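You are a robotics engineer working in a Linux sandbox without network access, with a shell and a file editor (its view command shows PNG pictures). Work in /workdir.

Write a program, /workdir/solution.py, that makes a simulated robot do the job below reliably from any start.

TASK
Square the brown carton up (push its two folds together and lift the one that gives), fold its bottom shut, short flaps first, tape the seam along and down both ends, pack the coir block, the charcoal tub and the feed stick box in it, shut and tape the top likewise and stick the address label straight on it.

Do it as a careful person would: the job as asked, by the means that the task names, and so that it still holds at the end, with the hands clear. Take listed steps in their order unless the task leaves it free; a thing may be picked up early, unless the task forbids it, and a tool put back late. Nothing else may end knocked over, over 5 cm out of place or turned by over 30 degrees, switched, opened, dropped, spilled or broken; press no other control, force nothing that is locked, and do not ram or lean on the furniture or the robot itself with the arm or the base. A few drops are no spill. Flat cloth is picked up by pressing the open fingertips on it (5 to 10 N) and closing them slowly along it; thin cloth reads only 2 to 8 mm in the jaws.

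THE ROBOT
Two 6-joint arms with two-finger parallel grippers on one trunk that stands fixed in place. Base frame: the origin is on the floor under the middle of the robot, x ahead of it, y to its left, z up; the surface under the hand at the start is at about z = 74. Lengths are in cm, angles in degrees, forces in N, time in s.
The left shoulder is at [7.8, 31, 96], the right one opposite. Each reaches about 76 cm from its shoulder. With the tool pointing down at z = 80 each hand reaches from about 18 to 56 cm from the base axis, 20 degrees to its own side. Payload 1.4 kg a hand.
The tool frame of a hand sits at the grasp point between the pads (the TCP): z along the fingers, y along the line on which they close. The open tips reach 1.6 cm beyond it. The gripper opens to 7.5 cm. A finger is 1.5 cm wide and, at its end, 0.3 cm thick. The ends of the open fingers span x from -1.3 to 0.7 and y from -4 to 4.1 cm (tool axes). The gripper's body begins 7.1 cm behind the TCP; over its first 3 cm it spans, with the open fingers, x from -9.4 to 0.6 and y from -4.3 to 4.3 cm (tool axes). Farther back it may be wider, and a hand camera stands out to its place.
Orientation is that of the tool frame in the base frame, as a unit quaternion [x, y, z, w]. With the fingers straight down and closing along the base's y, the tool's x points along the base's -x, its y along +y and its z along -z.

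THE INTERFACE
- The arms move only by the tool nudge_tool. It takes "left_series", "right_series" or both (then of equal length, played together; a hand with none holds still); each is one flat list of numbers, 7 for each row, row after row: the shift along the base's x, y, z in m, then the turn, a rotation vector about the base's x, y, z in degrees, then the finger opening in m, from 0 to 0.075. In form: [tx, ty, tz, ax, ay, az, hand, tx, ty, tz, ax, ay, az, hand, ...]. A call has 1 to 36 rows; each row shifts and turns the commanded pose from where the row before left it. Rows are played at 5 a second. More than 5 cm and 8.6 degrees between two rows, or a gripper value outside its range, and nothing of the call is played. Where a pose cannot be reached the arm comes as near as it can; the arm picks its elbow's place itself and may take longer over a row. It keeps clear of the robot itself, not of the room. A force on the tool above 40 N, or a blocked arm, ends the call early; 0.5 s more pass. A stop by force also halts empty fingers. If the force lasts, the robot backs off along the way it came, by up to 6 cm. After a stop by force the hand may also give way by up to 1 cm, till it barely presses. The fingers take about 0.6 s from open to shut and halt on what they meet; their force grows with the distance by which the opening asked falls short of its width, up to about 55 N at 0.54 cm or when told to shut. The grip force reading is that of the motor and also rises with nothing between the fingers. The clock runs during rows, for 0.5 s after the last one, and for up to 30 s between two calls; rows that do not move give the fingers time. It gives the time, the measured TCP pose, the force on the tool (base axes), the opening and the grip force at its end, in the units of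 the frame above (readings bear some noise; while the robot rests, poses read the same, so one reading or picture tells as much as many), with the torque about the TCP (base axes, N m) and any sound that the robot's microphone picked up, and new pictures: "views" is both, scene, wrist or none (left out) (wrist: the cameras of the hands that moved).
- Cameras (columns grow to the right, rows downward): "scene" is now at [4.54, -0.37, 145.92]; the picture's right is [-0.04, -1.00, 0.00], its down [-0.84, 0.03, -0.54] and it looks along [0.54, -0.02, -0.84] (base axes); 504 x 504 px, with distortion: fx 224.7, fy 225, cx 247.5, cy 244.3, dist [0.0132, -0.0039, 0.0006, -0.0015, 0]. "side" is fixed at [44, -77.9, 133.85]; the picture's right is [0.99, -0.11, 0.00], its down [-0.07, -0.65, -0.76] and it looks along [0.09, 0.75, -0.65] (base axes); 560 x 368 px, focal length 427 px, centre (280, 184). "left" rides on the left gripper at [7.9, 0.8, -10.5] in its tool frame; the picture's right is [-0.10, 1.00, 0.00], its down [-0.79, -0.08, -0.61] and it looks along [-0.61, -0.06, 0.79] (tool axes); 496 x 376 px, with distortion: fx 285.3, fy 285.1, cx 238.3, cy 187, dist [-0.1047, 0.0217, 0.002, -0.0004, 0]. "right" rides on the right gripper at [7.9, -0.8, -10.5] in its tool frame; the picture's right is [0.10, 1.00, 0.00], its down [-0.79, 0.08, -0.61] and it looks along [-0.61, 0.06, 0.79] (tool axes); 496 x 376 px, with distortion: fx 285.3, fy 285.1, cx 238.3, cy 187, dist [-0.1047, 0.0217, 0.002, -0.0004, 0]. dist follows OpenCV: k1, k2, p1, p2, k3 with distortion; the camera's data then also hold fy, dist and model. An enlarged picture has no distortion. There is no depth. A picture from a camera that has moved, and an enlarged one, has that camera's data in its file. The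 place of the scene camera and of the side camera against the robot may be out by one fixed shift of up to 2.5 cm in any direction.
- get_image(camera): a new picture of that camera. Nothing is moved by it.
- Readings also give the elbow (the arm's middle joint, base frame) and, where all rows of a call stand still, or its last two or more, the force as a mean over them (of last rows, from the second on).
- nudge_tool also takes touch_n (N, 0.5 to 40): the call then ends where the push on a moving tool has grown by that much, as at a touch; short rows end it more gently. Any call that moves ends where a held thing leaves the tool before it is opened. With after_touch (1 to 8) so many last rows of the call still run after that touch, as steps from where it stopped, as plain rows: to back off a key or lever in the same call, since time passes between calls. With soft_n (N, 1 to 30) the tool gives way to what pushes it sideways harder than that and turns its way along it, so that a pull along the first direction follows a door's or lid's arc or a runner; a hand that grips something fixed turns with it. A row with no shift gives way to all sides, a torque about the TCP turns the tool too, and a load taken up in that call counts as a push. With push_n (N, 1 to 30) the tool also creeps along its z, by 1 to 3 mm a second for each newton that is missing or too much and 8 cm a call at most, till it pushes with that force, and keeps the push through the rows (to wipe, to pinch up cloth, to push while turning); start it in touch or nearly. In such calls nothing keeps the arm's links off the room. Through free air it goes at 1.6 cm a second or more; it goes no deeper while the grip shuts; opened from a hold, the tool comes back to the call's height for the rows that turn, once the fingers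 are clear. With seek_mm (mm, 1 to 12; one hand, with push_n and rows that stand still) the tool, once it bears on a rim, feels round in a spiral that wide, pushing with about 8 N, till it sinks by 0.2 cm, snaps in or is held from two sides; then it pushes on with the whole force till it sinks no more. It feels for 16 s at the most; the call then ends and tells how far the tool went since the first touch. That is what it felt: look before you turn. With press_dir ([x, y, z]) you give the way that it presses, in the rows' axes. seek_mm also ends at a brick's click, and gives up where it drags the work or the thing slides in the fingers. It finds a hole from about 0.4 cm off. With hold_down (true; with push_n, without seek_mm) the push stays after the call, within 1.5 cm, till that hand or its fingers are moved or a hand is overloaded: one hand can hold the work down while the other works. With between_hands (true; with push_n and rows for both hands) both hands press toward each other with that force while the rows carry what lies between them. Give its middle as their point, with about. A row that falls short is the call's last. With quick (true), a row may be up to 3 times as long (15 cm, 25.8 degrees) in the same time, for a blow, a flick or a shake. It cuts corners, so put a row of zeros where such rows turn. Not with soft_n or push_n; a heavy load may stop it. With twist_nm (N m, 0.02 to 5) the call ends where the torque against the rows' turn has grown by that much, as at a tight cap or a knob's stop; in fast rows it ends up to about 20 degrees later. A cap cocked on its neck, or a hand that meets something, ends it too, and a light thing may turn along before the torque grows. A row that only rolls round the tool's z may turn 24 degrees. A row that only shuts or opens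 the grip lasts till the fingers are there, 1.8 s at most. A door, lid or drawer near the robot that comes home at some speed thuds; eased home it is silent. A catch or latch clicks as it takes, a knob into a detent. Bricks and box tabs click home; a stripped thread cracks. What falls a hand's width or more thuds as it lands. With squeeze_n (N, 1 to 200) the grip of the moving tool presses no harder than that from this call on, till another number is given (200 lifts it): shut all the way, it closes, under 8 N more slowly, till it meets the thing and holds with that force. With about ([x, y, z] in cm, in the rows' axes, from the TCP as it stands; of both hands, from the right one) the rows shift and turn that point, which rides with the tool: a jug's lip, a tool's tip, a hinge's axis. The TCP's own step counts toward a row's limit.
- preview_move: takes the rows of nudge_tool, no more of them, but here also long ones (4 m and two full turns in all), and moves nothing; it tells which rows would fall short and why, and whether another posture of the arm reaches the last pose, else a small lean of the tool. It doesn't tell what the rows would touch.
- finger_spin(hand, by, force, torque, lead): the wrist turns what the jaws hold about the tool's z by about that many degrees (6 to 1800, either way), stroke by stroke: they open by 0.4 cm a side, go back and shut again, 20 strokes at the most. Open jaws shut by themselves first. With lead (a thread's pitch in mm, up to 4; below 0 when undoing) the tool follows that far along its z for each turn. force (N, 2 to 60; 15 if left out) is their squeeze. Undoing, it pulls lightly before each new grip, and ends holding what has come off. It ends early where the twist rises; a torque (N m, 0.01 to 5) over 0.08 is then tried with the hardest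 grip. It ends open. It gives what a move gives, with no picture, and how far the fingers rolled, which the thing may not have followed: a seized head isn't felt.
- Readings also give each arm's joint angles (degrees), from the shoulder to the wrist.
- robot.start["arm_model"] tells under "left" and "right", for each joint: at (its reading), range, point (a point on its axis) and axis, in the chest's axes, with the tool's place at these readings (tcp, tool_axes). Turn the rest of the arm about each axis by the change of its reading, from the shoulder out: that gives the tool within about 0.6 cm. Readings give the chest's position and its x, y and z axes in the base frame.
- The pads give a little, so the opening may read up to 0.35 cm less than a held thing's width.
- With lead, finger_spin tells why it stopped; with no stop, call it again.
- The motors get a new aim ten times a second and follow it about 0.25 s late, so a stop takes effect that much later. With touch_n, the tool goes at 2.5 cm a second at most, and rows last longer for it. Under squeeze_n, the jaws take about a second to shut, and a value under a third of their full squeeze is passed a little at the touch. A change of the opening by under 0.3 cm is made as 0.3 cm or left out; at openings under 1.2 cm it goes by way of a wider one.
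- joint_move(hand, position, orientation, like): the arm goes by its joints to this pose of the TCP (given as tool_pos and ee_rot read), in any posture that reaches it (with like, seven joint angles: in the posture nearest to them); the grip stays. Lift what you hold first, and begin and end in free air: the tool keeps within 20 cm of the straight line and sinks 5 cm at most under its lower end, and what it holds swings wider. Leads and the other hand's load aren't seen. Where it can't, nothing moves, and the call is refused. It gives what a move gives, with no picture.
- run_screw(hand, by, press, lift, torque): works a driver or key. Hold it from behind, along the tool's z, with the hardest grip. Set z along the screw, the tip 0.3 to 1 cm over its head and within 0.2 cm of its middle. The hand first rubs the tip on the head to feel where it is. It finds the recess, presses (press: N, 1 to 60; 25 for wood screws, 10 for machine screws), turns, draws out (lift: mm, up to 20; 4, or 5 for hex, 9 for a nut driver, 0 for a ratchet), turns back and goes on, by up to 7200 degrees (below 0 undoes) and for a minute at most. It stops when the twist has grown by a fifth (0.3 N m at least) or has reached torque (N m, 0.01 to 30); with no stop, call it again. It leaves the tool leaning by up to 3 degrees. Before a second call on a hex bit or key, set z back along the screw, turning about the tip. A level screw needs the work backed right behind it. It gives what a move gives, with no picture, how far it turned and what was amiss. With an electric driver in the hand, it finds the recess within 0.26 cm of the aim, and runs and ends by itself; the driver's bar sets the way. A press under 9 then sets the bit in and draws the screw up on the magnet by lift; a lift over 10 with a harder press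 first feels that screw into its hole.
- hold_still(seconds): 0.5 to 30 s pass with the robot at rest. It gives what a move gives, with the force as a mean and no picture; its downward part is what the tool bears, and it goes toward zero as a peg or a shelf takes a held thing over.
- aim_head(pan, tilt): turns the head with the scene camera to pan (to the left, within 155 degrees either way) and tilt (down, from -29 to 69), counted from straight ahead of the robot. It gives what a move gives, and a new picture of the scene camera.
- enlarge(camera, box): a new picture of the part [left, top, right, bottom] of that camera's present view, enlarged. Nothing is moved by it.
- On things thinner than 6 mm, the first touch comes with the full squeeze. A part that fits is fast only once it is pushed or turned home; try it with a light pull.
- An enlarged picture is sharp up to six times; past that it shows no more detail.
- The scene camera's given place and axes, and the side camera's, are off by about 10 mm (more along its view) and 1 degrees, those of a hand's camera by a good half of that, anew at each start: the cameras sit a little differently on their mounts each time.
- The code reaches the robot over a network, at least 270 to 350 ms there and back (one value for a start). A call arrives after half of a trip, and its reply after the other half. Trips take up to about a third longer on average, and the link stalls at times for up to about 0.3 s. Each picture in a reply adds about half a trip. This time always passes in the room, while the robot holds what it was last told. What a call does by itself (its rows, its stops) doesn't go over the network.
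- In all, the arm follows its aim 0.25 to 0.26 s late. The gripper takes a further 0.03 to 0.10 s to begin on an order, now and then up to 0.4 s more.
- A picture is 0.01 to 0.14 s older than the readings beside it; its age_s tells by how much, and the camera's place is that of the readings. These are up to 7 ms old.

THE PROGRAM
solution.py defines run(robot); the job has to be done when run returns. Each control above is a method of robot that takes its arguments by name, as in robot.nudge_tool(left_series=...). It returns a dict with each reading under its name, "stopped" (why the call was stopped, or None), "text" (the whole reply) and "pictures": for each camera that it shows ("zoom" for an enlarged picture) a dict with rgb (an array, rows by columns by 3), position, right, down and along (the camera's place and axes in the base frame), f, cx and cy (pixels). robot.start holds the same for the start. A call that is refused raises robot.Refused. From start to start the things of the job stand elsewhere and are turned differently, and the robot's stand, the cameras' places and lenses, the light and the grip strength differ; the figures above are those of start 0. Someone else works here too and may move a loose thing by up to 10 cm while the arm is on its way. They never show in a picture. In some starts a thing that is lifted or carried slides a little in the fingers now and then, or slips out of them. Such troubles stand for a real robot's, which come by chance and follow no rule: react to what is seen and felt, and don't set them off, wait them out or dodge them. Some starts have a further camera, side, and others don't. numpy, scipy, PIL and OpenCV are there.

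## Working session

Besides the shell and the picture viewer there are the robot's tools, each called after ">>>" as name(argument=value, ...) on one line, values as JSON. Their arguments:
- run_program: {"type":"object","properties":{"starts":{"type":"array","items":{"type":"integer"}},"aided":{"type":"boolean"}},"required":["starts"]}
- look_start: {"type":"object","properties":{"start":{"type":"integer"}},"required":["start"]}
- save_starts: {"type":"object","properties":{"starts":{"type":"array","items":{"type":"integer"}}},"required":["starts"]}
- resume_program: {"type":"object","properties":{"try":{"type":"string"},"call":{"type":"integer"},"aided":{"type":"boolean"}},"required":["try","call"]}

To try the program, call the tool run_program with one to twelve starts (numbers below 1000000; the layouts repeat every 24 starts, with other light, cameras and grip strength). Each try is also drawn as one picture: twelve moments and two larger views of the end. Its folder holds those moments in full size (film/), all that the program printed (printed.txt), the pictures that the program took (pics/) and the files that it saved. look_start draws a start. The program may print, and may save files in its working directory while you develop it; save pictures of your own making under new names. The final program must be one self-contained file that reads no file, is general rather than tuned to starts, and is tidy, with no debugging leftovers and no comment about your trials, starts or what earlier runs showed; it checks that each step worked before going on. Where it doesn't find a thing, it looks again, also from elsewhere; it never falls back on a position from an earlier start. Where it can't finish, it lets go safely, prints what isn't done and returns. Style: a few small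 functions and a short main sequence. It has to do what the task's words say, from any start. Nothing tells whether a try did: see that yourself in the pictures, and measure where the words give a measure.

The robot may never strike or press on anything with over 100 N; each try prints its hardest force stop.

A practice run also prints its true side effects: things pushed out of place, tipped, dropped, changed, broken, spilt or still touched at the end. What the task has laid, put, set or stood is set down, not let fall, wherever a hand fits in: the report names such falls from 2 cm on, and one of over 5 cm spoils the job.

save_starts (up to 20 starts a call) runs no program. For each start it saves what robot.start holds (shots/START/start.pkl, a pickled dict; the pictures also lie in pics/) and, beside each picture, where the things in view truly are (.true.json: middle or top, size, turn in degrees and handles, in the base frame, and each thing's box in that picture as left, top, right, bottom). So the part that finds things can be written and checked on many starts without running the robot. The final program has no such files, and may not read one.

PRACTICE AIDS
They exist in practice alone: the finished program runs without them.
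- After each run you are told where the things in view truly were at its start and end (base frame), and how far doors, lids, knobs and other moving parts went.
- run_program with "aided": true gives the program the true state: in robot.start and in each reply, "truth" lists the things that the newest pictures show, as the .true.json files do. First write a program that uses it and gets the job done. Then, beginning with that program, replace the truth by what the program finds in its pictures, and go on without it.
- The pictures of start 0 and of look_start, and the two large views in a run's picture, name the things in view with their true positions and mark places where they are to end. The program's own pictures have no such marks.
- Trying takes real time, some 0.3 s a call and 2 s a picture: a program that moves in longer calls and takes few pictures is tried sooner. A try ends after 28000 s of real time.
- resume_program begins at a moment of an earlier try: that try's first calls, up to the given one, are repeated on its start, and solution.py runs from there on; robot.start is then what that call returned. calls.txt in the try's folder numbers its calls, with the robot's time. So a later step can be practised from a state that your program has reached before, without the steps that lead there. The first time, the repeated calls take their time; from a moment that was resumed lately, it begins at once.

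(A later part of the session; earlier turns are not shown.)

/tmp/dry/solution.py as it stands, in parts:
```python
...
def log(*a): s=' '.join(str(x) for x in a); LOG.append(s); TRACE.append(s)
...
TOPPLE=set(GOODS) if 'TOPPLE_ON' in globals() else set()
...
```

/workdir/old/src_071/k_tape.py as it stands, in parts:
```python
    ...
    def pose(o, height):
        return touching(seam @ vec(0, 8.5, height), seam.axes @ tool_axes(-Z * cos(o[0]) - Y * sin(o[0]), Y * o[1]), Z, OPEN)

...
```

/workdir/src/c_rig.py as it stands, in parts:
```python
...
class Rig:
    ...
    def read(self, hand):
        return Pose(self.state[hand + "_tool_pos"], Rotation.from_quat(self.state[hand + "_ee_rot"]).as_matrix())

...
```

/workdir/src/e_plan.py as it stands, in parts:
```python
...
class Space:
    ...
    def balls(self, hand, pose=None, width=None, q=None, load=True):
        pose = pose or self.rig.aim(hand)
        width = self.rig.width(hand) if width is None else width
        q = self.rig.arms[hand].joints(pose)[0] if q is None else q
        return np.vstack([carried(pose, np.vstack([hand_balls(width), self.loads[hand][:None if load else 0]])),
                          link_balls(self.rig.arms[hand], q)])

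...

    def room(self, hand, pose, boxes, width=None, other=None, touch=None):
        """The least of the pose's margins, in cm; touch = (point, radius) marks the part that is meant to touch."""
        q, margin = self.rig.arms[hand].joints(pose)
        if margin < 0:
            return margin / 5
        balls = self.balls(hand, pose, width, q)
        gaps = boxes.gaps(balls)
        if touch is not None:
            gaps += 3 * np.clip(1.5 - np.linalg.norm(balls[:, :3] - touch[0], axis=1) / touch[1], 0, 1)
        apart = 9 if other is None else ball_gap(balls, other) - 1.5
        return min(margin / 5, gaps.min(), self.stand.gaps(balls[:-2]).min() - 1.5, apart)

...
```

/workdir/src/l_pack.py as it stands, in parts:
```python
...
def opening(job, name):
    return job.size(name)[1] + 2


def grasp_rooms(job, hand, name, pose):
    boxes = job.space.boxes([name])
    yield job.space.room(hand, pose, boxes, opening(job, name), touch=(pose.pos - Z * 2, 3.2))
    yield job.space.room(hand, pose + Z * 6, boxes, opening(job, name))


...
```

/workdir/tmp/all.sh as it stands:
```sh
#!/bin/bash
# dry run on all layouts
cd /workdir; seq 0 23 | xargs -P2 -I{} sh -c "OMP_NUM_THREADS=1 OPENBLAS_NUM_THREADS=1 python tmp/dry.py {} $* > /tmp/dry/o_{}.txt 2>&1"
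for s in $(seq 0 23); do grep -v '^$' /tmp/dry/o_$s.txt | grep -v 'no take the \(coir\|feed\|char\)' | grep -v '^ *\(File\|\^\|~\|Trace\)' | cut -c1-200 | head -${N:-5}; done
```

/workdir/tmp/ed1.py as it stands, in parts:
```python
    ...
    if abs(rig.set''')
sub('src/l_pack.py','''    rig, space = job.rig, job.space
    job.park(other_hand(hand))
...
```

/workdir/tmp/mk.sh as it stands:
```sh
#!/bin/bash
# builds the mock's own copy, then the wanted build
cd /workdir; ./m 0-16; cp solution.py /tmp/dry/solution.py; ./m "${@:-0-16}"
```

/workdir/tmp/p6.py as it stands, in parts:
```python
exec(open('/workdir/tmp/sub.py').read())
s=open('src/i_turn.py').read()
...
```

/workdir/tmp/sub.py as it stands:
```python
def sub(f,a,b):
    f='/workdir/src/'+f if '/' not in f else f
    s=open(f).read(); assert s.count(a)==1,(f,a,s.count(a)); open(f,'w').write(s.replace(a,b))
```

```bash
cd /workdir && python - <<'E'
exec(open('tmp/sub.py').read())
sub('src/e_plan.py','def room(self, hand, pose, boxes, width=None, other=None, touch=None):','def room(self, hand, pose, boxes, width=None, other=None, touch=None, load=True):')
sub('src/e_plan.py','balls = self.balls(hand, pose, width, q)\n        gaps','balls = self.balls(hand, pose, width, q, load)\n        gaps')
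sub('src/l_pack.py','opening(job, name), touch=(pose.pos - Z * 2, 3.2))','opening(job, name), touch=(pose.pos - Z * 2, 3.2), load=False)')
E
tmp/mk.sh 0-16; (timeout 300 python tmp/dry.py 4 0-10 +v +aside > /tmp/d4.out 2>&1 &  timeout 300 python tmp/dry.py 17 0-10 +v +aside > /tmp/d17.out 2>&1; wait); for f in 4 17; do sed -n '/-- 7/,$p' /tmp/d$f.out | grep -E "set the|take the|Trouble|^--|no |step|near|Error|Failed" | cut -c1-160 | head -40; done; grep -n "_angle" src/k_tape.py | head
```

```text
-- 7 turn the carton upright done, call 187, t 459, real 27
   > bring the coir block near right P(42.1,-0.2,74.0;176) P(0.0,0.0,3.3;0) -1.42 P(42.5,-2.0,74.0;-40) room 2.3 0s
   > take the coir block P(42.5,-2.0,74.0;-40) room 2.1 0s
   > set the coir block down P(42.5,-2.0,74.0;-40) room 2.1 0s
   > take the coir block P(42.5,-2.0,74.0;-40) room 2.1 0s
-- 8 pack the coir block done, call 229, t 577, real 31
   > bring the feed stick box near left P(37.6,9.6,74.0;100) P(0.0,0.0,2.7;-1) -0.86 P(32.5,-10.0,74.0;-120) room 1.7 0s
   > take the feed stick box P(32.5,-10.0,74.0;-120) room 2.0 0s
   > set the feed stick box down P(32.5,-10.0,74.0;-120) room 2.0 0s
   > take the feed stick box P(32.5,-10.0,74.0;-120) room 2.0 0s
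-- 9 pack the feed stick box done, call 265, t 677, real 35
   > take the charcoal tub P(29.0,8.7,74.0;-48) room 2.5 0s
   > set the charcoal tub down P(29.0,8.7,74.0;-48) room 2.5 0s
   > take the charcoal tub P(29.0,8.7,74.0;-48) room 2.5 0s
-- 10 pack the charcoal tub done, call 291, t 751, real 36
-- 7 turn the carton upright done, call 197, t 485, real 22
   > bring the coir block near left P(24.4,11.3,74.0;-155) P(0.0,0.0,3.3;1) -0.86 P(25.5,8.0,74.0;100) room 2.4 0s
   > take the coir block P(25.5,8.0,74.0;-80) room 1.8 0s
   > set the coir block down P(25.5,8.0,74.0;130) room 1.8 0s
   > take the coir block P(25.5,8.0,74.0;130) room 1.8 0s
-- 8 pack the coir block done, call 235, t 579, real 26
   > bring the feed stick box near left P(34.4,12.4,74.0;88) P(0.0,0.0,2.7;0) -0.3 P(31.5,10.0,74.0;120) room 1.8 0s
   > take the feed stick box P(31.5,10.0,74.0;120) room 1.9 0s
   > set the feed stick box down P(31.5,10.0,74.0;120) room 1.9 0s
   > take the feed stick box P(31.5,10.0,74.0;120) room 1.9 0s
-- 9 pack the feed stick box done, call 271, t 676, real 31
   > bring the charcoal tub near left P(22.7,22.4,74.0;107) P(0.0,0.0,5.3;0) -1.32 P(25.5,12.0,74.0;-130) room 2.2 0s
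   > take the charcoal tub P(25.5,12.0,74.0;140) room 3.5 0s
   > set the charcoal tub down P(25.5,12.0,74.0;140) room 3.5 0s
   > take the charcoal tub P(25.5,12.0,74.0;140) room 3.5 0s
-- 10 pack the charcoal tub done, call 304, t 765, real 37
```

```bash
cd /workdir && tmp/mk.sh 0-16 && python tmp/final.py && grep -n "_angle" solution.py | head -3; grep -c "TOPPLE\|log(\|pickle\|open(" solution.py; cp solution.py old/final_096.py; rm -rf old/src_096; cp -r src old/src_096; (N=3 nohup tmp/all.sh +noise > /tmp/all.out 2>&1 &)
```

```text
local unused on_strip ['_angle']
2605 lines; longest 125 ; over 125: 0
1417:def on_strip(lean, _angle=0, outward=0, height=0.4):
3
```

>>> run_program(starts=[168,169,170,171,172,173,174,177,183,187,188,190])

```text
start 168: the program ran to its end; ended at 2246 s after 708 calls; force stops 0; side effects: none; picture: runs/096_start168/film.png
truly, at the start (base frame, cm): brown carton middle [45.2, -13.7, 74.2], turned -93.0 degrees; coir block middle [48.6, 3.6, 75.8], turned 7.0 degrees; brown carton inside top [40.8, -13.5, 81.8], turned -93.0 degrees; charcoal tub middle [68.4, -2.0, 76.8], turned -6.0 degrees; feed stick box middle [50.8, 15.9, 75.5], turned -97.0 degrees; address label middle [62.9, 12.0, 81.5], turned -83.0 degrees; brown carton back bottom flap middle [35.5, -28.2, 75.1], turned to 0.0 degrees (shut 90.0, open 0.0); brown carton front bottom flap middle [36.3, -13.2, 74.2], turned to 0.0 degrees (shut 90.0, open 0.0); brown carton left bottom flap middle [36.9, -9.7, 74.8], turned to 0.0 degrees (shut 90.0, open 0.0); brown carton back wall middle [44.4, -28.7, 75.1], turned to 178.0 degrees (shut 90.0, open 0.0); brown carton left wall middle [45.4, -10.2, 74.8], turned to 2.0 degrees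 (shut 90.0, open 0.0); brown carton back top flap middle [53.2, -29.2, 75.1], turned to 0.0 degrees (shut 90.0, open 0.0); brown carton front top flap middle [54.1, -14.2, 74.2], turned to 0.0 degrees (shut 90.0, open 0.0); brown carton left top flap middle [53.9, -10.7, 74.8], turned to 0.0 degrees (shut 90.0, open 0.0); green tape gun middle [46.9, -49.0, 76.9], turned 5.0 degrees
truly, at the end (base frame, cm): brown carton middle [50.2, -18.8, 79.2], turned -60.0 degrees; coir block middle [48.6, -21.6, 76.4], turned -60.0 degrees; brown carton inside top [43.6, -22.7, 74.8], turned -60.0 degrees; charcoal tub middle [42.1, -22.6, 77.2], turned 78.0 degrees; feed stick box middle [45.7, -28.9, 76.2], turned 119.0 degrees; address label middle [62.9, 12.0, 81.5], turned -83.0 degrees; green tape gun middle [46.8, -49.5, 76.9], turned 4.0 degrees; brown carton back top flap middle [39.0, -25.4, 87.3], turned to 38.0 degrees (shut 90.0, open 0.0); brown carton back wall middle [37.0, -26.6, 79.3], turned to 90.2 degrees (shut 90.0, open 0.0); brown carton right top flap middle [47.3, -29.1, 84.2], turned to 85.9 degrees (shut 90.0, open 0.0); brown carton right wall middle [49.2, -32.3, 79.2], turned to 89.8 degrees (shut 90.0, open 0.0)
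truly, parts that move: brown carton back bottom flap turns from 90 (shut) to 0 (open) degrees: 0 at the start, -17.5 to 90.4 on the way, 90 at the end; brown carton front bottom flap turns from 90 (shut) to 0 (open) degrees: 0 at the start, -2.3 to 90.3 on the way, 90 at the end; brown carton left bottom flap turns from 90 (shut) to 0 (open) degrees: 0 at the start, 0 to 146.6 on the way, 89.7 at the end; brown carton back wall turns from 90 (shut) to 0 (open) degrees: 178 at the start, 45 to 178 on the way, 90.2 at the end; brown carton left wall turns from 90 (shut) to 0 (open) degrees: 2 at the start, 2 to 135 on the way, 89.8 at the end; brown carton back top flap turns from 90 (shut) to 0 (open) degrees: 0 at the start, -0.9 to 76.1 on the way, 38 at the end; brown carton front top flap turns from 90 (shut) to 0 (open) degrees: 0 at the start, -0.6 to 72.7 on the way, 30.6 at the end; brown carton left top flap turns from 90 (shut) to 0 (open) degrees: 0 at the start, 0 to 147.1 on the way, 89.1 at the end
Trouble: found no way to hold the flaps.
Trouble: found no way to hold the flaps.
Trouble: found no way to hold the flaps.
Trouble: found no way to hold the flaps.
Trouble: found no way to hold the flaps.
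Trouble: found no way to hold the flaps.
Trouble: found no way to hold the flaps.
Trouble: found no way to hold the flaps.
Trouble: found no way to hold the flaps.
Not done: tape the top; put the tape gun back; lay the label on; press the label on.

start 169: the program ran to its end; ended at 3223 s after 1034 calls; force stops 0; side effects: none; picture: runs/096_start169/film.png
truly, at the start (base frame, cm): brown carton middle [43.0, -14.5, 74.2], turned -90.0 degrees; coir block middle [34.0, 3.0, 75.8], turned -2.0 degrees; brown carton inside top [38.5, -14.5, 81.8], turned -90.0 degrees; charcoal tub middle [35.0, 15.2, 76.8], turned -20.0 degrees; feed stick box middle [45.6, 13.3, 75.5], turned 180.0 degrees; address label middle [54.5, 7.0, 81.5], turned -90.0 degrees; brown carton front bottom flap middle [34.1, -14.5, 74.2], turned to 0.0 degrees (shut 90.0, open 0.0); brown carton left bottom flap middle [34.5, -11.0, 74.8], turned to 0.0 degrees (shut 90.0, open 0.0); brown carton back bottom flap middle [34.1, -29.5, 75.1], turned to 0.0 degrees (shut 90.0, open 0.0); brown carton left wall middle [43.0, -11.0, 74.8], turned to 2.0 degrees (shut 90.0, open 0.0); brown carton back wall middle [43.0, -29.5, 75.1], turned to 178.0 degrees (shut 90.0, open 0.0); brown carton front top flap middle [51.9, -14.5, 74.2], turned to 0.0 degrees (shut 90.0, open 0.0); brown carton left top flap middle [51.5, -11.0, 74.8], turned to 0.0 degrees (shut 90.0, open 0.0); brown carton back top flap middle [51.9, -29.5, 75.1], turned to 0.0 degrees (shut 90.0, open 0.0); green tape gun middle [44.7, -50.2, 76.9], turned 4.0 degrees; label feeder middle [57.1, 7.0, 77.7], turned -90.0 degrees
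truly, at the end (base frame, cm): brown carton middle [49.5, -20.3, 79.2], turned -57.0 degrees; coir block middle [47.3, -22.3, 76.5], turned -58.0 degrees; brown carton inside top [43.1, -24.5, 74.8], turned -57.0 degrees; charcoal tub middle [41.7, -24.8, 77.1], turned 72.0 degrees; feed stick box middle [45.2, -30.9, 76.2], turned 121.0 degrees; address label middle [45.3, -22.8, 84.5], turned -148.0 degrees; green tape gun middle [44.6, -50.8, 76.9], turned 4.0 degrees; brown carton back wall middle [37.0, -29.2, 79.2], turned to 92.5 degrees (shut 90.0, open 0.0); brown carton back top flap middle [40.2, -27.1, 84.3], turned to 90.2 degrees (shut 90.0, open 0.0); brown carton right top flap middle [47.1, -31.0, 83.9], turned to 90.0 degrees (shut 90.0, open 0.0); brown carton right wall middle [49.3, -34.1, 79.2], turned to 87.5 degrees (shut 90.0, open 0.0); brown carton back bottom flap middle [40.2, -27.1, 74.2], turned to 90.0 degrees (shut 90.0, open 0.0)
truly, parts that move: brown carton front bottom flap turns from 90 (shut) to 0 (open) degrees: 0 at the start, -9.9 to 90.3 on the way, 90 at the end; brown carton left bottom flap turns from 90 (shut) to 0 (open) degrees: 0 at the start, -0.1 to 144.9 on the way, 89.7 at the end; brown carton back bottom flap turns from 90 (shut) to 0 (open) degrees: 0 at the start, -19.2 to 90.3 on the way, 90 at the end; brown carton left wall turns from 90 (shut) to 0 (open) degrees: 2 at the start, 2 to 135 on the way, 87.5 at the end; brown carton back wall turns from 90 (shut) to 0 (open) degrees: 178 at the start, 45 to 178 on the way, 92.5 at the end; brown carton front top flap turns from 90 (shut) to 0 (open) degrees: 0 at the start, -4.5 to 90.4 on the way, 90.3 at the end; brown carton left top flap turns from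 90 (shut) to 0 (open) degrees: 0 at the start, -1.2 to 149.2 on the way, 90.1 at the end; brown carton back top flap turns from 90 (shut) to 0 (open) degrees: 0 at the start, -2.4 to 90.3 on the way, 90.2 at the end
Trouble: the tape has a gap.
Trouble: the tape has a gap.
Trouble: the tape has a gap.
Trouble: the tape did not stick on the first wall.
Trouble: the tape did not stick on the first wall.
Trouble: the tape did not stick on the first wall.
Trouble: found no way to hold the carton.
The parcel is packed, taped and labelled.

start 170: the program ran to its end; ended at 2280 s after 716 calls; force stops 0; side effects: none; picture: runs/096_start170/film.png
truly, at the start (base frame, cm): brown carton middle [37.1, -8.8, 74.2], turned -92.0 degrees; coir block middle [41.0, 13.5, 75.8], turned -55.0 degrees; brown carton inside top [32.6, -8.6, 81.8], turned -92.0 degrees; charcoal tub middle [29.3, 18.8, 76.8], turned 56.0 degrees; feed stick box middle [41.8, 24.5, 75.5], turned 168.0 degrees; address label middle [57.8, 14.6, 81.5], turned -83.0 degrees; brown carton left bottom flap middle [28.8, -5.0, 74.8], turned to 0.0 degrees (shut 90.0, open 0.0); brown carton front bottom flap middle [28.2, -8.5, 74.2], turned to 0.0 degrees (shut 90.0, open 0.0); brown carton left wall middle [37.2, -5.3, 74.8], turned to 2.0 degrees (shut 90.0, open 0.0); brown carton back bottom flap middle [27.6, -23.4, 75.1], turned to 0.0 degrees (shut 90.0, open 0.0); brown carton left top flap middle [45.7, -5.7, 74.8], turned to 0.0 degrees (shut 90.0, open 0.0); brown carton back wall middle [36.5, -23.8, 75.1], turned to 178.0 degrees (shut 90.0, open 0.0); brown carton right bottom flap middle [27.8, -27.0, 74.4], turned to -0.0 degrees (shut 90.0, open 0.0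); brown carton front top flap middle [46.0, -9.2, 74.2], turned to 0.0 degrees (shut 90.0, open 0.0); brown carton right wall middle [36.3, -27.3, 74.4], turned to 2.0 degrees (shut 90.0, open 0.0); label feeder middle [60.4, 15.0, 77.7], turned -83.0 degrees
truly, at the end (base frame, cm): brown carton middle [50.0, -16.1, 79.2], turned -60.0 degrees; coir block middle [47.7, -18.0, 76.5], turned -61.0 degrees; brown carton inside top [43.3, -19.9, 74.8], turned -60.0 degrees; charcoal tub middle [42.0, -19.9, 77.1], turned -69.0 degrees; feed stick box middle [45.3, -26.7, 76.2], turned -61.0 degrees; address label middle [46.3, -18.8, 84.5], turned -150.0 degrees; green tape gun middle [45.0, -42.9, 76.9], turned 12.0 degrees; brown carton back wall middle [37.0, -24.3, 79.2], turned to 92.5 degrees (shut 90.0, open 0.0); brown carton back top flap middle [40.3, -22.4, 84.3], turned to 90.2 degrees (shut 90.0, open 0.0)
truly, parts that move: brown carton left bottom flap turns from 90 (shut) to 0 (open) degrees: 0 at the start, 0 to 147.8 on the way, 89.7 at the end; brown carton front bottom flap turns from 90 (shut) to 0 (open) degrees: 0 at the start, -3.9 to 90.4 on the way, 90 at the end; brown carton left wall turns from 90 (shut) to 0 (open) degrees: 2 at the start, 2 to 135 on the way, 87.5 at the end; brown carton back bottom flap turns from 90 (shut) to 0 (open) degrees: 0 at the start, -17 to 90.4 on the way, 90 at the end; brown carton left top flap turns from 90 (shut) to 0 (open) degrees: 0 at the start, 0 to 149.4 on the way, 90.5 at the end; brown carton back wall turns from 90 (shut) to 0 (open) degrees: 178 at the start, 45 to 178 on the way, 92.5 at the end; brown carton right bottom flap turns from 90 (shut) to 0 (open) degrees: -0 at the start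, -0.6 to 151 on the way, 89.7 at the end; brown carton front top flap turns from 90 (shut) to 0 (open) degrees: 0 at the start, -1.3 to 90.4 on the way, 90.3 at the end
Trouble: the carton did not lie still, or was hard to see.
Trouble: a move was stopped in row 3 (left hand): the held thing left the tool.
Trouble: a move was stopped in row 7 (left hand): the held thing left the tool.
The parcel is packed, taped and labelled.

start 171: the program ran to its end; ended at 2068 s after 637 calls; force stops 2, the hardest at 48 N; side effects: none; picture: runs/096_start171/film.png
truly, at the start (base frame, cm): brown carton middle [46.3, -4.6, 74.2], turned -87.0 degrees; coir block middle [38.6, 15.2, 75.8], turned -4.0 degrees; brown carton inside top [41.8, -4.9, 81.8], turned -87.0 degrees; charcoal tub middle [47.3, 23.6, 76.8], turned 163.0 degrees; feed stick box middle [48.1, 13.1, 75.5], turned 86.0 degrees; address label middle [57.6, 18.4, 81.5], turned -99.0 degrees; brown carton left bottom flap middle [37.6, -1.6, 74.8], turned to 0.0 degrees (shut 90.0, open 0.0); brown carton front bottom flap middle [37.4, -5.2, 74.2], turned to 0.0 degrees (shut 90.0, open 0.0); brown carton back bottom flap middle [38.3, -20.1, 75.1], turned to 0.0 degrees (shut 90.0, open 0.0); brown carton left wall middle [46.1, -1.1, 74.8], turned to 2.0 degrees (shut 90.0, open 0.0); brown carton right bottom flap middle [38.9, -23.6, 74.4], turned to -0.0 degrees (shut 90.0, open 0.0); brown carton back wall middle [47.2, -19.6, 75.1], turned to 178.0 degrees (shut 90.0, open 0.0); brown carton right wall middle [47.4, -23.1, 74.4], turned to 2.0 degrees (shut 90.0, open 0.0); brown carton left top flap middle [54.5, -0.6, 74.8], turned to 0.0 degrees (shut 90.0, open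 0.0); brown carton front top flap middle [55.2, -4.1, 74.2], turned to 0.0 degrees (shut 90.0, open 0.0); brown carton back top flap middle [56.1, -19.1, 75.1], turned to 0.0 degrees (shut 90.0, open 0.0)
truly, at the end (base frame, cm): brown carton middle [49.9, -16.1, 79.2], turned -60.0 degrees; coir block middle [47.7, -18.0, 76.5], turned -61.0 degrees; brown carton inside top [43.3, -20.0, 74.8], turned -60.0 degrees; charcoal tub middle [42.0, -20.2, 77.1], turned -90.0 degrees; feed stick box middle [45.1, -26.4, 76.2], turned 120.0 degrees; address label middle [45.8, -18.3, 84.5], turned -150.0 degrees; brown carton back wall middle [36.9, -24.4, 79.2], turned to 92.6 degrees (shut 90.0, open 0.0); brown carton back top flap middle [40.2, -22.5, 84.3], turned to 90.2 degrees (shut 90.0, open 0.0); brown carton right top flap middle [47.0, -26.7, 83.9], turned to 90.0 degrees (shut 90.0, open 0.0); brown carton right wall middle [49.0, -29.9, 79.2], turned to 87.4 degrees (shut 90.0, open 0.0); green tape gun middle [51.4, -37.6, 76.9], turned 13.0 degrees
truly, parts that move: brown carton left bottom flap turns from 90 (shut) to 0 (open) degrees: 0 at the start, 0 to 146.4 on the way, 89.7 at the end; brown carton front bottom flap turns from 90 (shut) to 0 (open) degrees: 0 at the start, -7.2 to 90.4 on the way, 90 at the end; brown carton back bottom flap turns from 90 (shut) to 0 (open) degrees: 0 at the start, -18 to 90.4 on the way, 90 at the end; brown carton left wall turns from 90 (shut) to 0 (open) degrees: 2 at the start, 2 to 135 on the way, 87.4 at the end; brown carton right bottom flap turns from 90 (shut) to 0 (open) degrees: -0 at the start, -1 to 150.9 on the way, 89.7 at the end; brown carton back wall turns from 90 (shut) to 0 (open)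 degrees: 178 at the start, 45 to 178 on the way, 92.6 at the end; brown carton right wall turns from 90 (shut) to 0 (open) degrees: 2 at the start, 2 to 135 on the way, 87.4 at the end; brown carton left top flap turns from 90 (shut) to 0 (open) degrees: 0 at the start, 0 to 149.6 on the way, 90.6 at the end
Trouble: a move was stopped in row 19 (right hand): the force on the tool passed its limit at 40 N (the readings are from after the stop).
Trouble: a move was stopped in row 19 (left hand): the force on the tool passed its limit at 48 N (the readings are from after the stop).
The parcel is packed, taped and labelled.

start 172: the program ran to its end; ended at 2195 s after 672 calls; force stops 0; side effects: none; picture: runs/096_start172/film.png
truly, at the start (base frame, cm): brown carton middle [45.5, -17.8, 74.2], turned -92.0 degrees; coir block middle [42.1, -0.2, 75.8], turned -4.0 degrees; brown carton inside top [41.0, -17.6, 81.8], turned -92.0 degrees; charcoal tub middle [29.0, 8.7, 76.8], turned -108.0 degrees; feed stick box middle [37.6, 9.6, 75.5], turned 100.0 degrees; address label middle [55.8, 4.0, 81.5], turned -116.0 degrees; brown carton back bottom flap middle [36.1, -32.5, 75.1], turned to 0.0 degrees (shut 90.0, open 0.0); brown carton front bottom flap middle [36.6, -17.5, 74.2], turned to 0.0 degrees (shut 90.0, open 0.0); brown carton left bottom flap middle [37.1, -14.0, 74.8], turned to 0.0 degrees (shut 90.0, open 0.0); brown carton right bottom flap middle [36.4, -36.0, 74.4], turned to -0.0 degrees (shut 90.0, open 0.0); brown carton back wall middle [45.0, -32.8, 75.1], turned to 178.0 degrees (shut 90.0, open 0.0); brown carton left wall middle [45.6, -14.3, 74.8], turned to 2.0 degrees (shut 90.0, open 0.0); brown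 carton right wall middle [44.9, -36.3, 74.4], turned to 2.0 degrees (shut 90.0, open 0.0); label feeder middle [58.1, 2.9, 77.7], turned -116.0 degrees; brown carton back top flap middle [53.9, -33.0, 75.1], turned to 0.0 degrees (shut 90.0, open 0.0); brown carton front top flap middle [54.3, -18.0, 74.2], turned to 0.0 degrees (shut 90.0, open 0.0)
truly, at the end (base frame, cm): brown carton middle [50.4, -22.3, 79.2], turned -58.0 degrees; coir block middle [48.9, -25.2, 76.4], turned -59.0 degrees; brown carton inside top [43.9, -26.3, 74.8], turned -58.0 degrees; charcoal tub middle [42.6, -26.4, 77.1], turned -125.0 degrees; feed stick box middle [45.9, -32.8, 76.2], turned -61.0 degrees; address label middle [46.3, -24.2, 84.5], turned -149.0 degrees; green tape gun middle [44.1, -53.6, 76.9], turned -16.0 degrees; brown carton back wall middle [37.4, -30.4, 79.2], turned to 90.2 degrees (shut 90.0, open 0.0); brown carton back top flap middle [40.6, -28.4, 84.3], turned to 90.2 degrees (shut 90.0, open 0.0); brown carton right top flap middle [47.8, -32.6, 83.9], turned to 90.0 degrees (shut 90.0, open 0.0); brown carton right wall middle [49.8, -35.8, 79.2], turned to 89.8 degrees (shut 90.0, open 0.0); brown carton back bottom flap middle [40.6, -28.4, 74.2], turned to 90.0 degrees (shut 90.0, open 0.0); brown carton left top flap middle [40.0, -20.0, 83.9], turned to 90.0 degrees (shut 90.0, open 0.0); brown carton right bottom flap middle [47.8, -32.6, 74.5], turned to 89.7 degrees (shut 90.0, open 0.0); brown carton front top flap middle [47.2, -24.3, 84.3], turned to 90.3 degrees (shut 90.0, open 0.0)
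truly, parts that move: brown carton back bottom flap turns from 90 (shut) to 0 (open) degrees: 0 at the start, -18 to 90.4 on the way, 90 at the end; brown carton front bottom flap turns from 90 (shut) to 0 (open) degrees: 0 at the start, -13.3 to 90.3 on the way, 90 at the end; brown carton left bottom flap turns from 90 (shut) to 0 (open) degrees: 0 at the start, 0 to 148.7 on the way, 89.7 at the end; brown carton right bottom flap turns from 90 (shut) to 0 (open) degrees: -0 at the start, -1.1 to 150.3 on the way, 89.7 at the end; brown carton back wall turns from 90 (shut) to 0 (open) degrees: 178 at the start, 45 to 178 on the way, 90.2 at the end; brown carton left wall turns from 90 (shut) to 0 (open) degrees: 2 at the start, 2 to 135 on the way, 89.8 at the end; brown carton right wall turns from 90 (shut) to 0 (open) degrees: 2 at the start, 2 to 135 on the way, 89.8 at the end; brown carton back top flap turns from 90 (shut) to 0 (open) degrees: 0 at the start, -2.8 to 90.3 on the way, 90.2 at the end
Trouble: the tape has a gap.
Trouble: the feed stick box was not under the hand.
The parcel is packed, taped and labelled.

start 173: the program ran to its end; ended at 2036 s after 614 calls; force stops 1, the hardest at 40 N; side effects: none; picture: runs/096_start173/film.png
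truly, at the start (base frame, cm): brown carton middle [37.6, -7.4, 74.2], turned -67.0 degrees; coir block middle [28.6, 10.7, 75.8], turned 1.0 degrees; brown carton inside top [33.5, -9.2, 81.8], turned -67.0 degrees; charcoal tub middle [39.5, 10.3, 76.8], turned 107.0 degrees; feed stick box middle [33.9, 21.9, 75.5], turned -14.0 degrees; address label middle [52.9, 14.2, 81.5], turned -91.0 degrees; brown carton left bottom flap middle [28.5, -7.6, 74.8], turned to 0.0 degrees (shut 90.0, open 0.0); brown carton front bottom flap middle [29.5, -10.9, 74.2], turned to 0.0 degrees (shut 90.0, open 0.0); brown carton left wall middle [36.2, -4.2, 74.8], turned to 2.0 degrees (shut 90.0, open 0.0); brown carton back bottom flap middle [35.4, -24.7, 75.1], turned to 0.0 degrees (shut 90.0, open 0.0); brown carton left top flap middle [44.0, -0.8, 74.8], turned to 0.0 degrees (shut 90.0, open 0.0); brown carton back wall middle [43.6, -21.2, 75.1], turned to 178.0 degrees (shut 90.0, open 0.0); brown carton front top flap middle [45.8, -3.9, 74.2], turned to 0.0 degrees (shut 90.0, open 0.0); label feeder middle [55.5, 14.2, 77.7], turned -91.0 degrees; brown carton right bottom flap middle [37.2, -27.8, 74.4], turned to -0.0 degrees (shut 90.0, open 0.0); brown carton right wall middle [45.0, -24.4, 74.4], turned to 2.0 degrees (shut 90.0, open 0.0)
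truly, at the end (base frame, cm): brown carton middle [50.0, -16.5, 79.2], turned -59.0 degrees; coir block middle [47.8, -18.6, 76.5], turned -62.0 degrees; brown carton inside top [43.4, -20.4, 74.8], turned -59.0 degrees; charcoal tub middle [42.0, -20.5, 77.1], turned 113.0 degrees; feed stick box middle [45.2, -26.9, 76.2], turned 120.0 degrees; address label middle [46.2, -19.1, 84.5], turned -149.0 degrees; green tape gun middle [39.2, -41.8, 76.9], turned -8.0 degrees; brown carton back wall middle [37.2, -24.9, 79.2], turned to 92.5 degrees (shut 90.0, open 0.0); brown carton back top flap middle [40.5, -23.0, 84.3], turned to 90.2 degrees (shut 90.0, open 0.0); brown carton right top flap middle [47.3, -27.1, 83.9], turned to 90.0 degrees (shut 90.0, open 0.0); brown carton right wall middle [49.4, -30.3, 79.2], turned to 87.5 degrees (shut 90.0, open 0.0)
truly, parts that move: brown carton left bottom flap turns from 90 (shut) to 0 (open) degrees: 0 at the start, 0 to 146.8 on the way, 89.7 at the end; brown carton front bottom flap turns from 90 (shut) to 0 (open) degrees: 0 at the start, -2.3 to 90.3 on the way, 90 at the end; brown carton left wall turns from 90 (shut) to 0 (open) degrees: 2 at the start, 2 to 135 on the way, 87.5 at the end; brown carton back bottom flap turns from 90 (shut) to 0 (open) degrees: 0 at the start, -19.7 to 90.3 on the way, 90 at the end; brown carton left top flap turns from 90 (shut) to 0 (open) degrees: 0 at the start, 0 to 150.8 on the way, 91.5 at the end; brown carton back wall turns from 90 (shut) to 0 (open) degrees: 178 at the start, 45 to 178 on the way, 92.5 at the end; brown carton front top flap turns from 90 (shut) to 0 (open) degrees: 0 at the start, -0.8 to 90.4 on the way, 90.3 at the end; brown carton right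 bottom flap turns from 90 (shut) to 0 (open) degrees: -0 at the start, -0.9 to 149.3 on the way, 89.7 at the end
Trouble: a move was stopped in row 22 (left hand): the force on the tool passed its limit at 40 N (the readings are from after the stop).
The parcel is packed, taped and labelled.

start 174: the program ran to its end; ended at 1038 s after 379 calls; force stops 0; side effects: none; picture: runs/096_start174/film.png
truly, at the start (base frame, cm): brown carton middle [43.0, -13.6, 74.2], turned -87.0 degrees; coir block middle [29.7, 1.2, 75.8], turned 12.0 degrees; brown carton inside top [38.5, -13.8, 81.8], turned -87.0 degrees; charcoal tub middle [24.5, 14.3, 76.8], turned 129.0 degrees; feed stick box middle [34.6, 10.5, 75.5], turned 18.0 degrees; address label middle [51.5, 8.1, 81.5], turned -104.0 degrees; brown carton left bottom flap middle [34.4, -10.4, 74.8], turned to 0.0 degrees (shut 90.0, open 0.0); brown carton front bottom flap middle [34.1, -13.9, 74.2], turned to 0.0 degrees (shut 90.0, open 0.0); brown carton left wall middle [42.8, -10.0, 74.8], turned to 2.0 degrees (shut 90.0, open 0.0); brown carton back bottom flap middle [34.8, -28.9, 75.1], turned to 0.0 degrees (shut 90.0, open 0.0); brown carton back wall middle [43.7, -28.5, 75.1], turned to 178.0 degrees (shut 90.0, open 0.0); brown carton left top flap middle [51.3, -9.7, 74.8], turned to 0.0 degrees (shut 90.0, open 0.0); brown carton front top flap middle [51.9, -13.2, 74.2], turned to 0.0 degrees (shut 90.0, open 0.0); brown carton back top flap middle [52.5, -28.1, 75.1], turned to 0.0 degrees (shut 90.0, open 0.0); label feeder middle [54.0, 7.4, 77.7], turned -104.0 degrees; green tape gun middle [38.6, -51.1, 76.9], turned 5.0 degrees
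truly, at the end (base frame, cm): brown carton middle [36.4, -24.3, 86.6], turned -55.0 degrees; coir block middle [29.7, 1.2, 75.8], turned 12.0 degrees; brown carton inside top [42.7, -20.0, 91.1], turned -55.0 degrees; charcoal tub middle [24.5, 14.3, 76.8], turned 129.0 degrees; feed stick box middle [34.6, 10.5, 75.5], turned 18.0 degrees; address label middle [51.5, 8.1, 81.5], turned -104.0 degrees; brown carton front bottom flap middle [38.7, -22.7, 94.2], turned to 49.2 degrees (shut 90.0, open 0.0); brown carton right bottom flap middle [47.2, -26.2, 91.3], turned to 90.7 degrees (shut 90.0, open 0.0)
truly, parts that move: brown carton left bottom flap turns from 90 (shut) to 0 (open) degrees: 0 at the start, 0 to 148.4 on the way, 90.1 at the end; brown carton front bottom flap turns from 90 (shut) to 0 (open) degrees: 0 at the start, -4.6 to 90.3 on the way, 49.2 at the end; brown carton left wall turns from 90 (shut) to 0 (open) degrees: 2 at the start, 2 to 135 on the way, 87.4 at the end; brown carton back bottom flap turns from 90 (shut) to 0 (open) degrees: 0 at the start, -18.2 to 90.3 on the way, 49.1 at the end; brown carton back wall turns from 90 (shut) to 0 (open) degrees: 178 at the start, 45 to 178 on the way, 92.6 at the end; brown carton left top flap turns from 90 (shut) to 0 (open) degrees: 0 at the start, 0 to 0 on the way, 0 at the end; brown carton front top flap turns from 90 (shut) to 0 (open) degrees: 0 at the start, -2.8 to 1.4 on the way, -0.4 at the end; brown carton back top flap turns from 90 (shut) to 0 (open) degrees: 0 at the start, 0 to 1.6 on the way, 0.6 at the end
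Trouble: a move was stopped in row 25 (right hand): the held thing left the tool.
Trouble: found no way to move the tape gun.
Trouble: found no way to move the tape gun.
Trouble: found no way to move the tape gun.
Trouble: found no way to move the tape gun.
Trouble: found no way to move the tape gun.
Trouble: found no way to move the tape gun.
Trouble: found no way to move the tape gun.
Trouble: found no way to move the tape gun.
Trouble: found no way to move the tape gun.
Trouble: found no way to move the tape gun.
Trouble: found no way to move the tape gun.
Trouble: found no way to move the tape gun.
Trouble: found no way to move the tape gun.
Trouble: found no way to move the tape gun.
Trouble: found no way to move the tape gun.
Trouble: found no way to move the tape gun.
Trouble: found no way to move the tape gun.
Not done: tape the bottom; turn the carton upright; pack the coir block; pack the feed stick box; pack the charcoal tub; fold the top's short flaps; fold the top's long flaps; tape the top; put the tape gun back; lay the label on; press the label on.

start 177: the program ran to its end; ended at 2123 s after 628 calls; force stops 0; side effects: none; picture: runs/096_start177/film.png
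truly, at the start (base frame, cm): brown carton middle [33.5, -18.1, 74.2], turned -67.0 degrees; coir block middle [27.6, 2.9, 75.8], turned -126.0 degrees; brown carton inside top [29.4, -19.8, 81.8], turned -67.0 degrees; charcoal tub middle [38.4, 6.5, 76.8], turned -103.0 degrees; feed stick box middle [39.4, 15.5, 75.5], turned -171.0 degrees; address label middle [50.4, 8.7, 81.5], turned -93.0 degrees; brown carton left wall middle [32.1, -14.8, 74.8], turned to 2.0 degrees (shut 90.0, open 0.0); brown carton left bottom flap middle [24.3, -18.2, 74.8], turned to 0.0 degrees (shut 90.0, open 0.0); brown carton front bottom flap middle [25.3, -21.6, 74.2], turned to 0.0 degrees (shut 90.0, open 0.0); brown carton left top flap middle [39.9, -11.5, 74.8], turned to 0.0 degrees (shut 90.0, open 0.0); brown carton front top flap middle [41.6, -14.5, 74.2], turned to 0.0 degrees (shut 90.0, open 0.0); brown carton back wall middle [39.4, -31.8, 75.1], turned to 178.0 degrees (shut 90.0, open 0.0); brown carton back bottom flap middle [31.3, -35.3, 75.1], turned to 0.0 degrees (shut 90.0, open 0.0); brown carton back top flap middle [47.6, -28.3, 75.1], turned to 0.0 degrees (shut 90.0, open 0.0); label feeder middle [53.0, 8.5, 77.7], turned -93.0 degrees
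truly, at the end (base frame, cm): brown carton middle [50.1, -15.7, 79.2], turned -58.0 degrees; coir block middle [48.0, -18.0, 76.5], turned 120.0 degrees; brown carton inside top [43.6, -19.7, 74.8], turned -58.0 degrees; charcoal tub middle [42.2, -20.0, 77.1], turned 36.0 degrees; feed stick box middle [45.5, -26.4, 76.2], turned 121.0 degrees; address label middle [46.2, -17.8, 84.5], turned -148.0 degrees; green tape gun middle [40.0, -51.7, 76.9], turned -11.0 degrees; brown carton back wall middle [37.4, -24.3, 79.2], turned to 92.5 degrees (shut 90.0, open 0.0); brown carton back top flap middle [40.6, -22.3, 84.3], turned to 90.2 degrees (shut 90.0, open 0.0); brown carton right top flap middle [47.5, -26.4, 83.9], turned to 90.0 degrees (shut 90.0, open 0.0); brown carton right wall middle [49.6, -29.5, 79.2], turned to 87.5 degrees (shut 90.0, open 0.0)
truly, parts that move: brown carton left wall turns from 90 (shut) to 0 (open) degrees: 2 at the start, 2 to 135 on the way, 87.5 at the end; brown carton left bottom flap turns from 90 (shut) to 0 (open) degrees: 0 at the start, 0 to 146.7 on the way, 89.7 at the end; brown carton front bottom flap turns from 90 (shut) to 0 (open) degrees: 0 at the start, -4.2 to 90.3 on the way, 90 at the end; brown carton left top flap turns from 90 (shut) to 0 (open) degrees: 0 at the start, 0 to 148.1 on the way, 90 at the end; brown carton front top flap turns from 90 (shut) to 0 (open) degrees: 0 at the start, -0.2 to 90.3 on the way, 90.3 at the end; brown carton back wall turns from 90 (shut) to 0 (open) degrees: 178 at the start, 45 to 178 on the way, 92.5 at the end; brown carton back bottom flap turns from 90 (shut) to 0 (open) degrees: 0 at the start, -19.1 to 90.4 on the way, 90 at the end; brown carton back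 top flap turns from 90 (shut) to 0 (open) degrees: 0 at the start, -2.4 to 90.3 on the way, 90.2 at the end
Trouble: the hand missed the feed stick box.
The parcel is packed, taped and labelled.

start 183: the program ran to its end; ended at 2170 s after 673 calls; force stops 0; side effects: none; picture: runs/096_start183/film.png
truly, at the start (base frame, cm): brown carton middle [43.0, -9.5, 74.2], turned -90.0 degrees; coir block middle [34.0, 8.0, 75.8], turned -2.0 degrees; brown carton inside top [38.5, -9.5, 81.8], turned -90.0 degrees; charcoal tub middle [30.6, 17.8, 76.8], turned 121.0 degrees; feed stick box middle [45.0, 12.5, 75.5], turned -94.0 degrees; address label middle [54.5, 12.0, 81.5], turned -90.0 degrees; brown carton left bottom flap middle [34.5, -6.0, 74.8], turned to 0.0 degrees (shut 90.0, open 0.0); brown carton front bottom flap middle [34.1, -9.5, 74.2], turned to 0.0 degrees (shut 90.0, open 0.0); brown carton left wall middle [43.0, -6.0, 74.8], turned to 2.0 degrees (shut 90.0, open 0.0); brown carton back bottom flap middle [34.1, -24.5, 75.1], turned to 0.0 degrees (shut 90.0, open 0.0); brown carton back wall middle [43.0, -24.5, 75.1], turned to 178.0 degrees (shut 90.0, open 0.0); brown carton left top flap middle [51.5, -6.0, 74.8], turned to 0.0 degrees (shut 90.0, open 0.0); brown carton front top flap middle [51.9, -9.5, 74.2], turned to 0.0 degrees (shut 90.0, open 0.0); brown carton back top flap middle [51.9, -24.5, 75.1], turned to 0.0 degrees (shut 90.0, open 0.0); label feeder middle [57.1, 12.0, 77.7], turned -90.0 degrees; green tape gun middle [44.7, -45.2, 76.9], turned 4.0 degrees
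truly, at the end (base frame, cm): brown carton middle [50.1, -16.2, 79.2], turned -60.0 degrees; coir block middle [48.0, -18.2, 76.5], turned -61.0 degrees; brown carton inside top [43.4, -20.0, 74.8], turned -60.0 degrees; charcoal tub middle [42.1, -19.9, 77.1], turned -158.0 degrees; feed stick box middle [45.4, -26.3, 76.2], turned -59.0 degrees; address label middle [46.1, -18.8, 84.5], turned -151.0 degrees; green tape gun middle [44.4, -45.6, 76.9], turned 4.0 degrees; brown carton back wall middle [37.1, -24.3, 79.2], turned to 92.5 degrees (shut 90.0, open 0.0); brown carton back top flap middle [40.4, -22.4, 84.3], turned to 90.2 degrees (shut 90.0, open 0.0); brown carton right top flap middle [47.1, -26.7, 83.9], turned to 90.0 degrees (shut 90.0, open 0.0); brown carton right wall middle [49.1, -30.0, 79.2], turned to 87.5 degrees (shut 90.0, open 0.0)
truly, parts that move: brown carton left bottom flap turns from 90 (shut) to 0 (open) degrees: 0 at the start, 0 to 147.6 on the way, 89.7 at the end; brown carton front bottom flap turns from 90 (shut) to 0 (open) degrees: 0 at the start, -2.7 to 90.3 on the way, 90 at the end; brown carton left wall turns from 90 (shut) to 0 (open) degrees: 2 at the start, 2 to 135 on the way, 87.5 at the end; brown carton back bottom flap turns from 90 (shut) to 0 (open) degrees: 0 at the start, -18.2 to 90.3 on the way, 90 at the end; brown carton back wall turns from 90 (shut) to 0 (open) degrees: 178 at the start, 45 to 178 on the way, 92.5 at the end; brown carton left top flap turns from 90 (shut) to 0 (open) degrees: 0 at the start, -0.7 to 149.1 on the way, 90.2 at the end; brown carton front top flap turns from 90 (shut) to 0 (open) degrees: 0 at the start, -1 to 90.4 on the way, 90.3 at the end; brown carton back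 top flap turns from 90 (shut) to 0 (open) degrees: 0 at the start, -3.5 to 90.3 on the way, 90.2 at the end
Trouble: the tape did not stick on the first wall.
The parcel is packed, taped and labelled.

start 187: the program ran to its end; ended at 1977 s after 596 calls; force stops 0; side effects: none; picture: runs/096_start187/film.png
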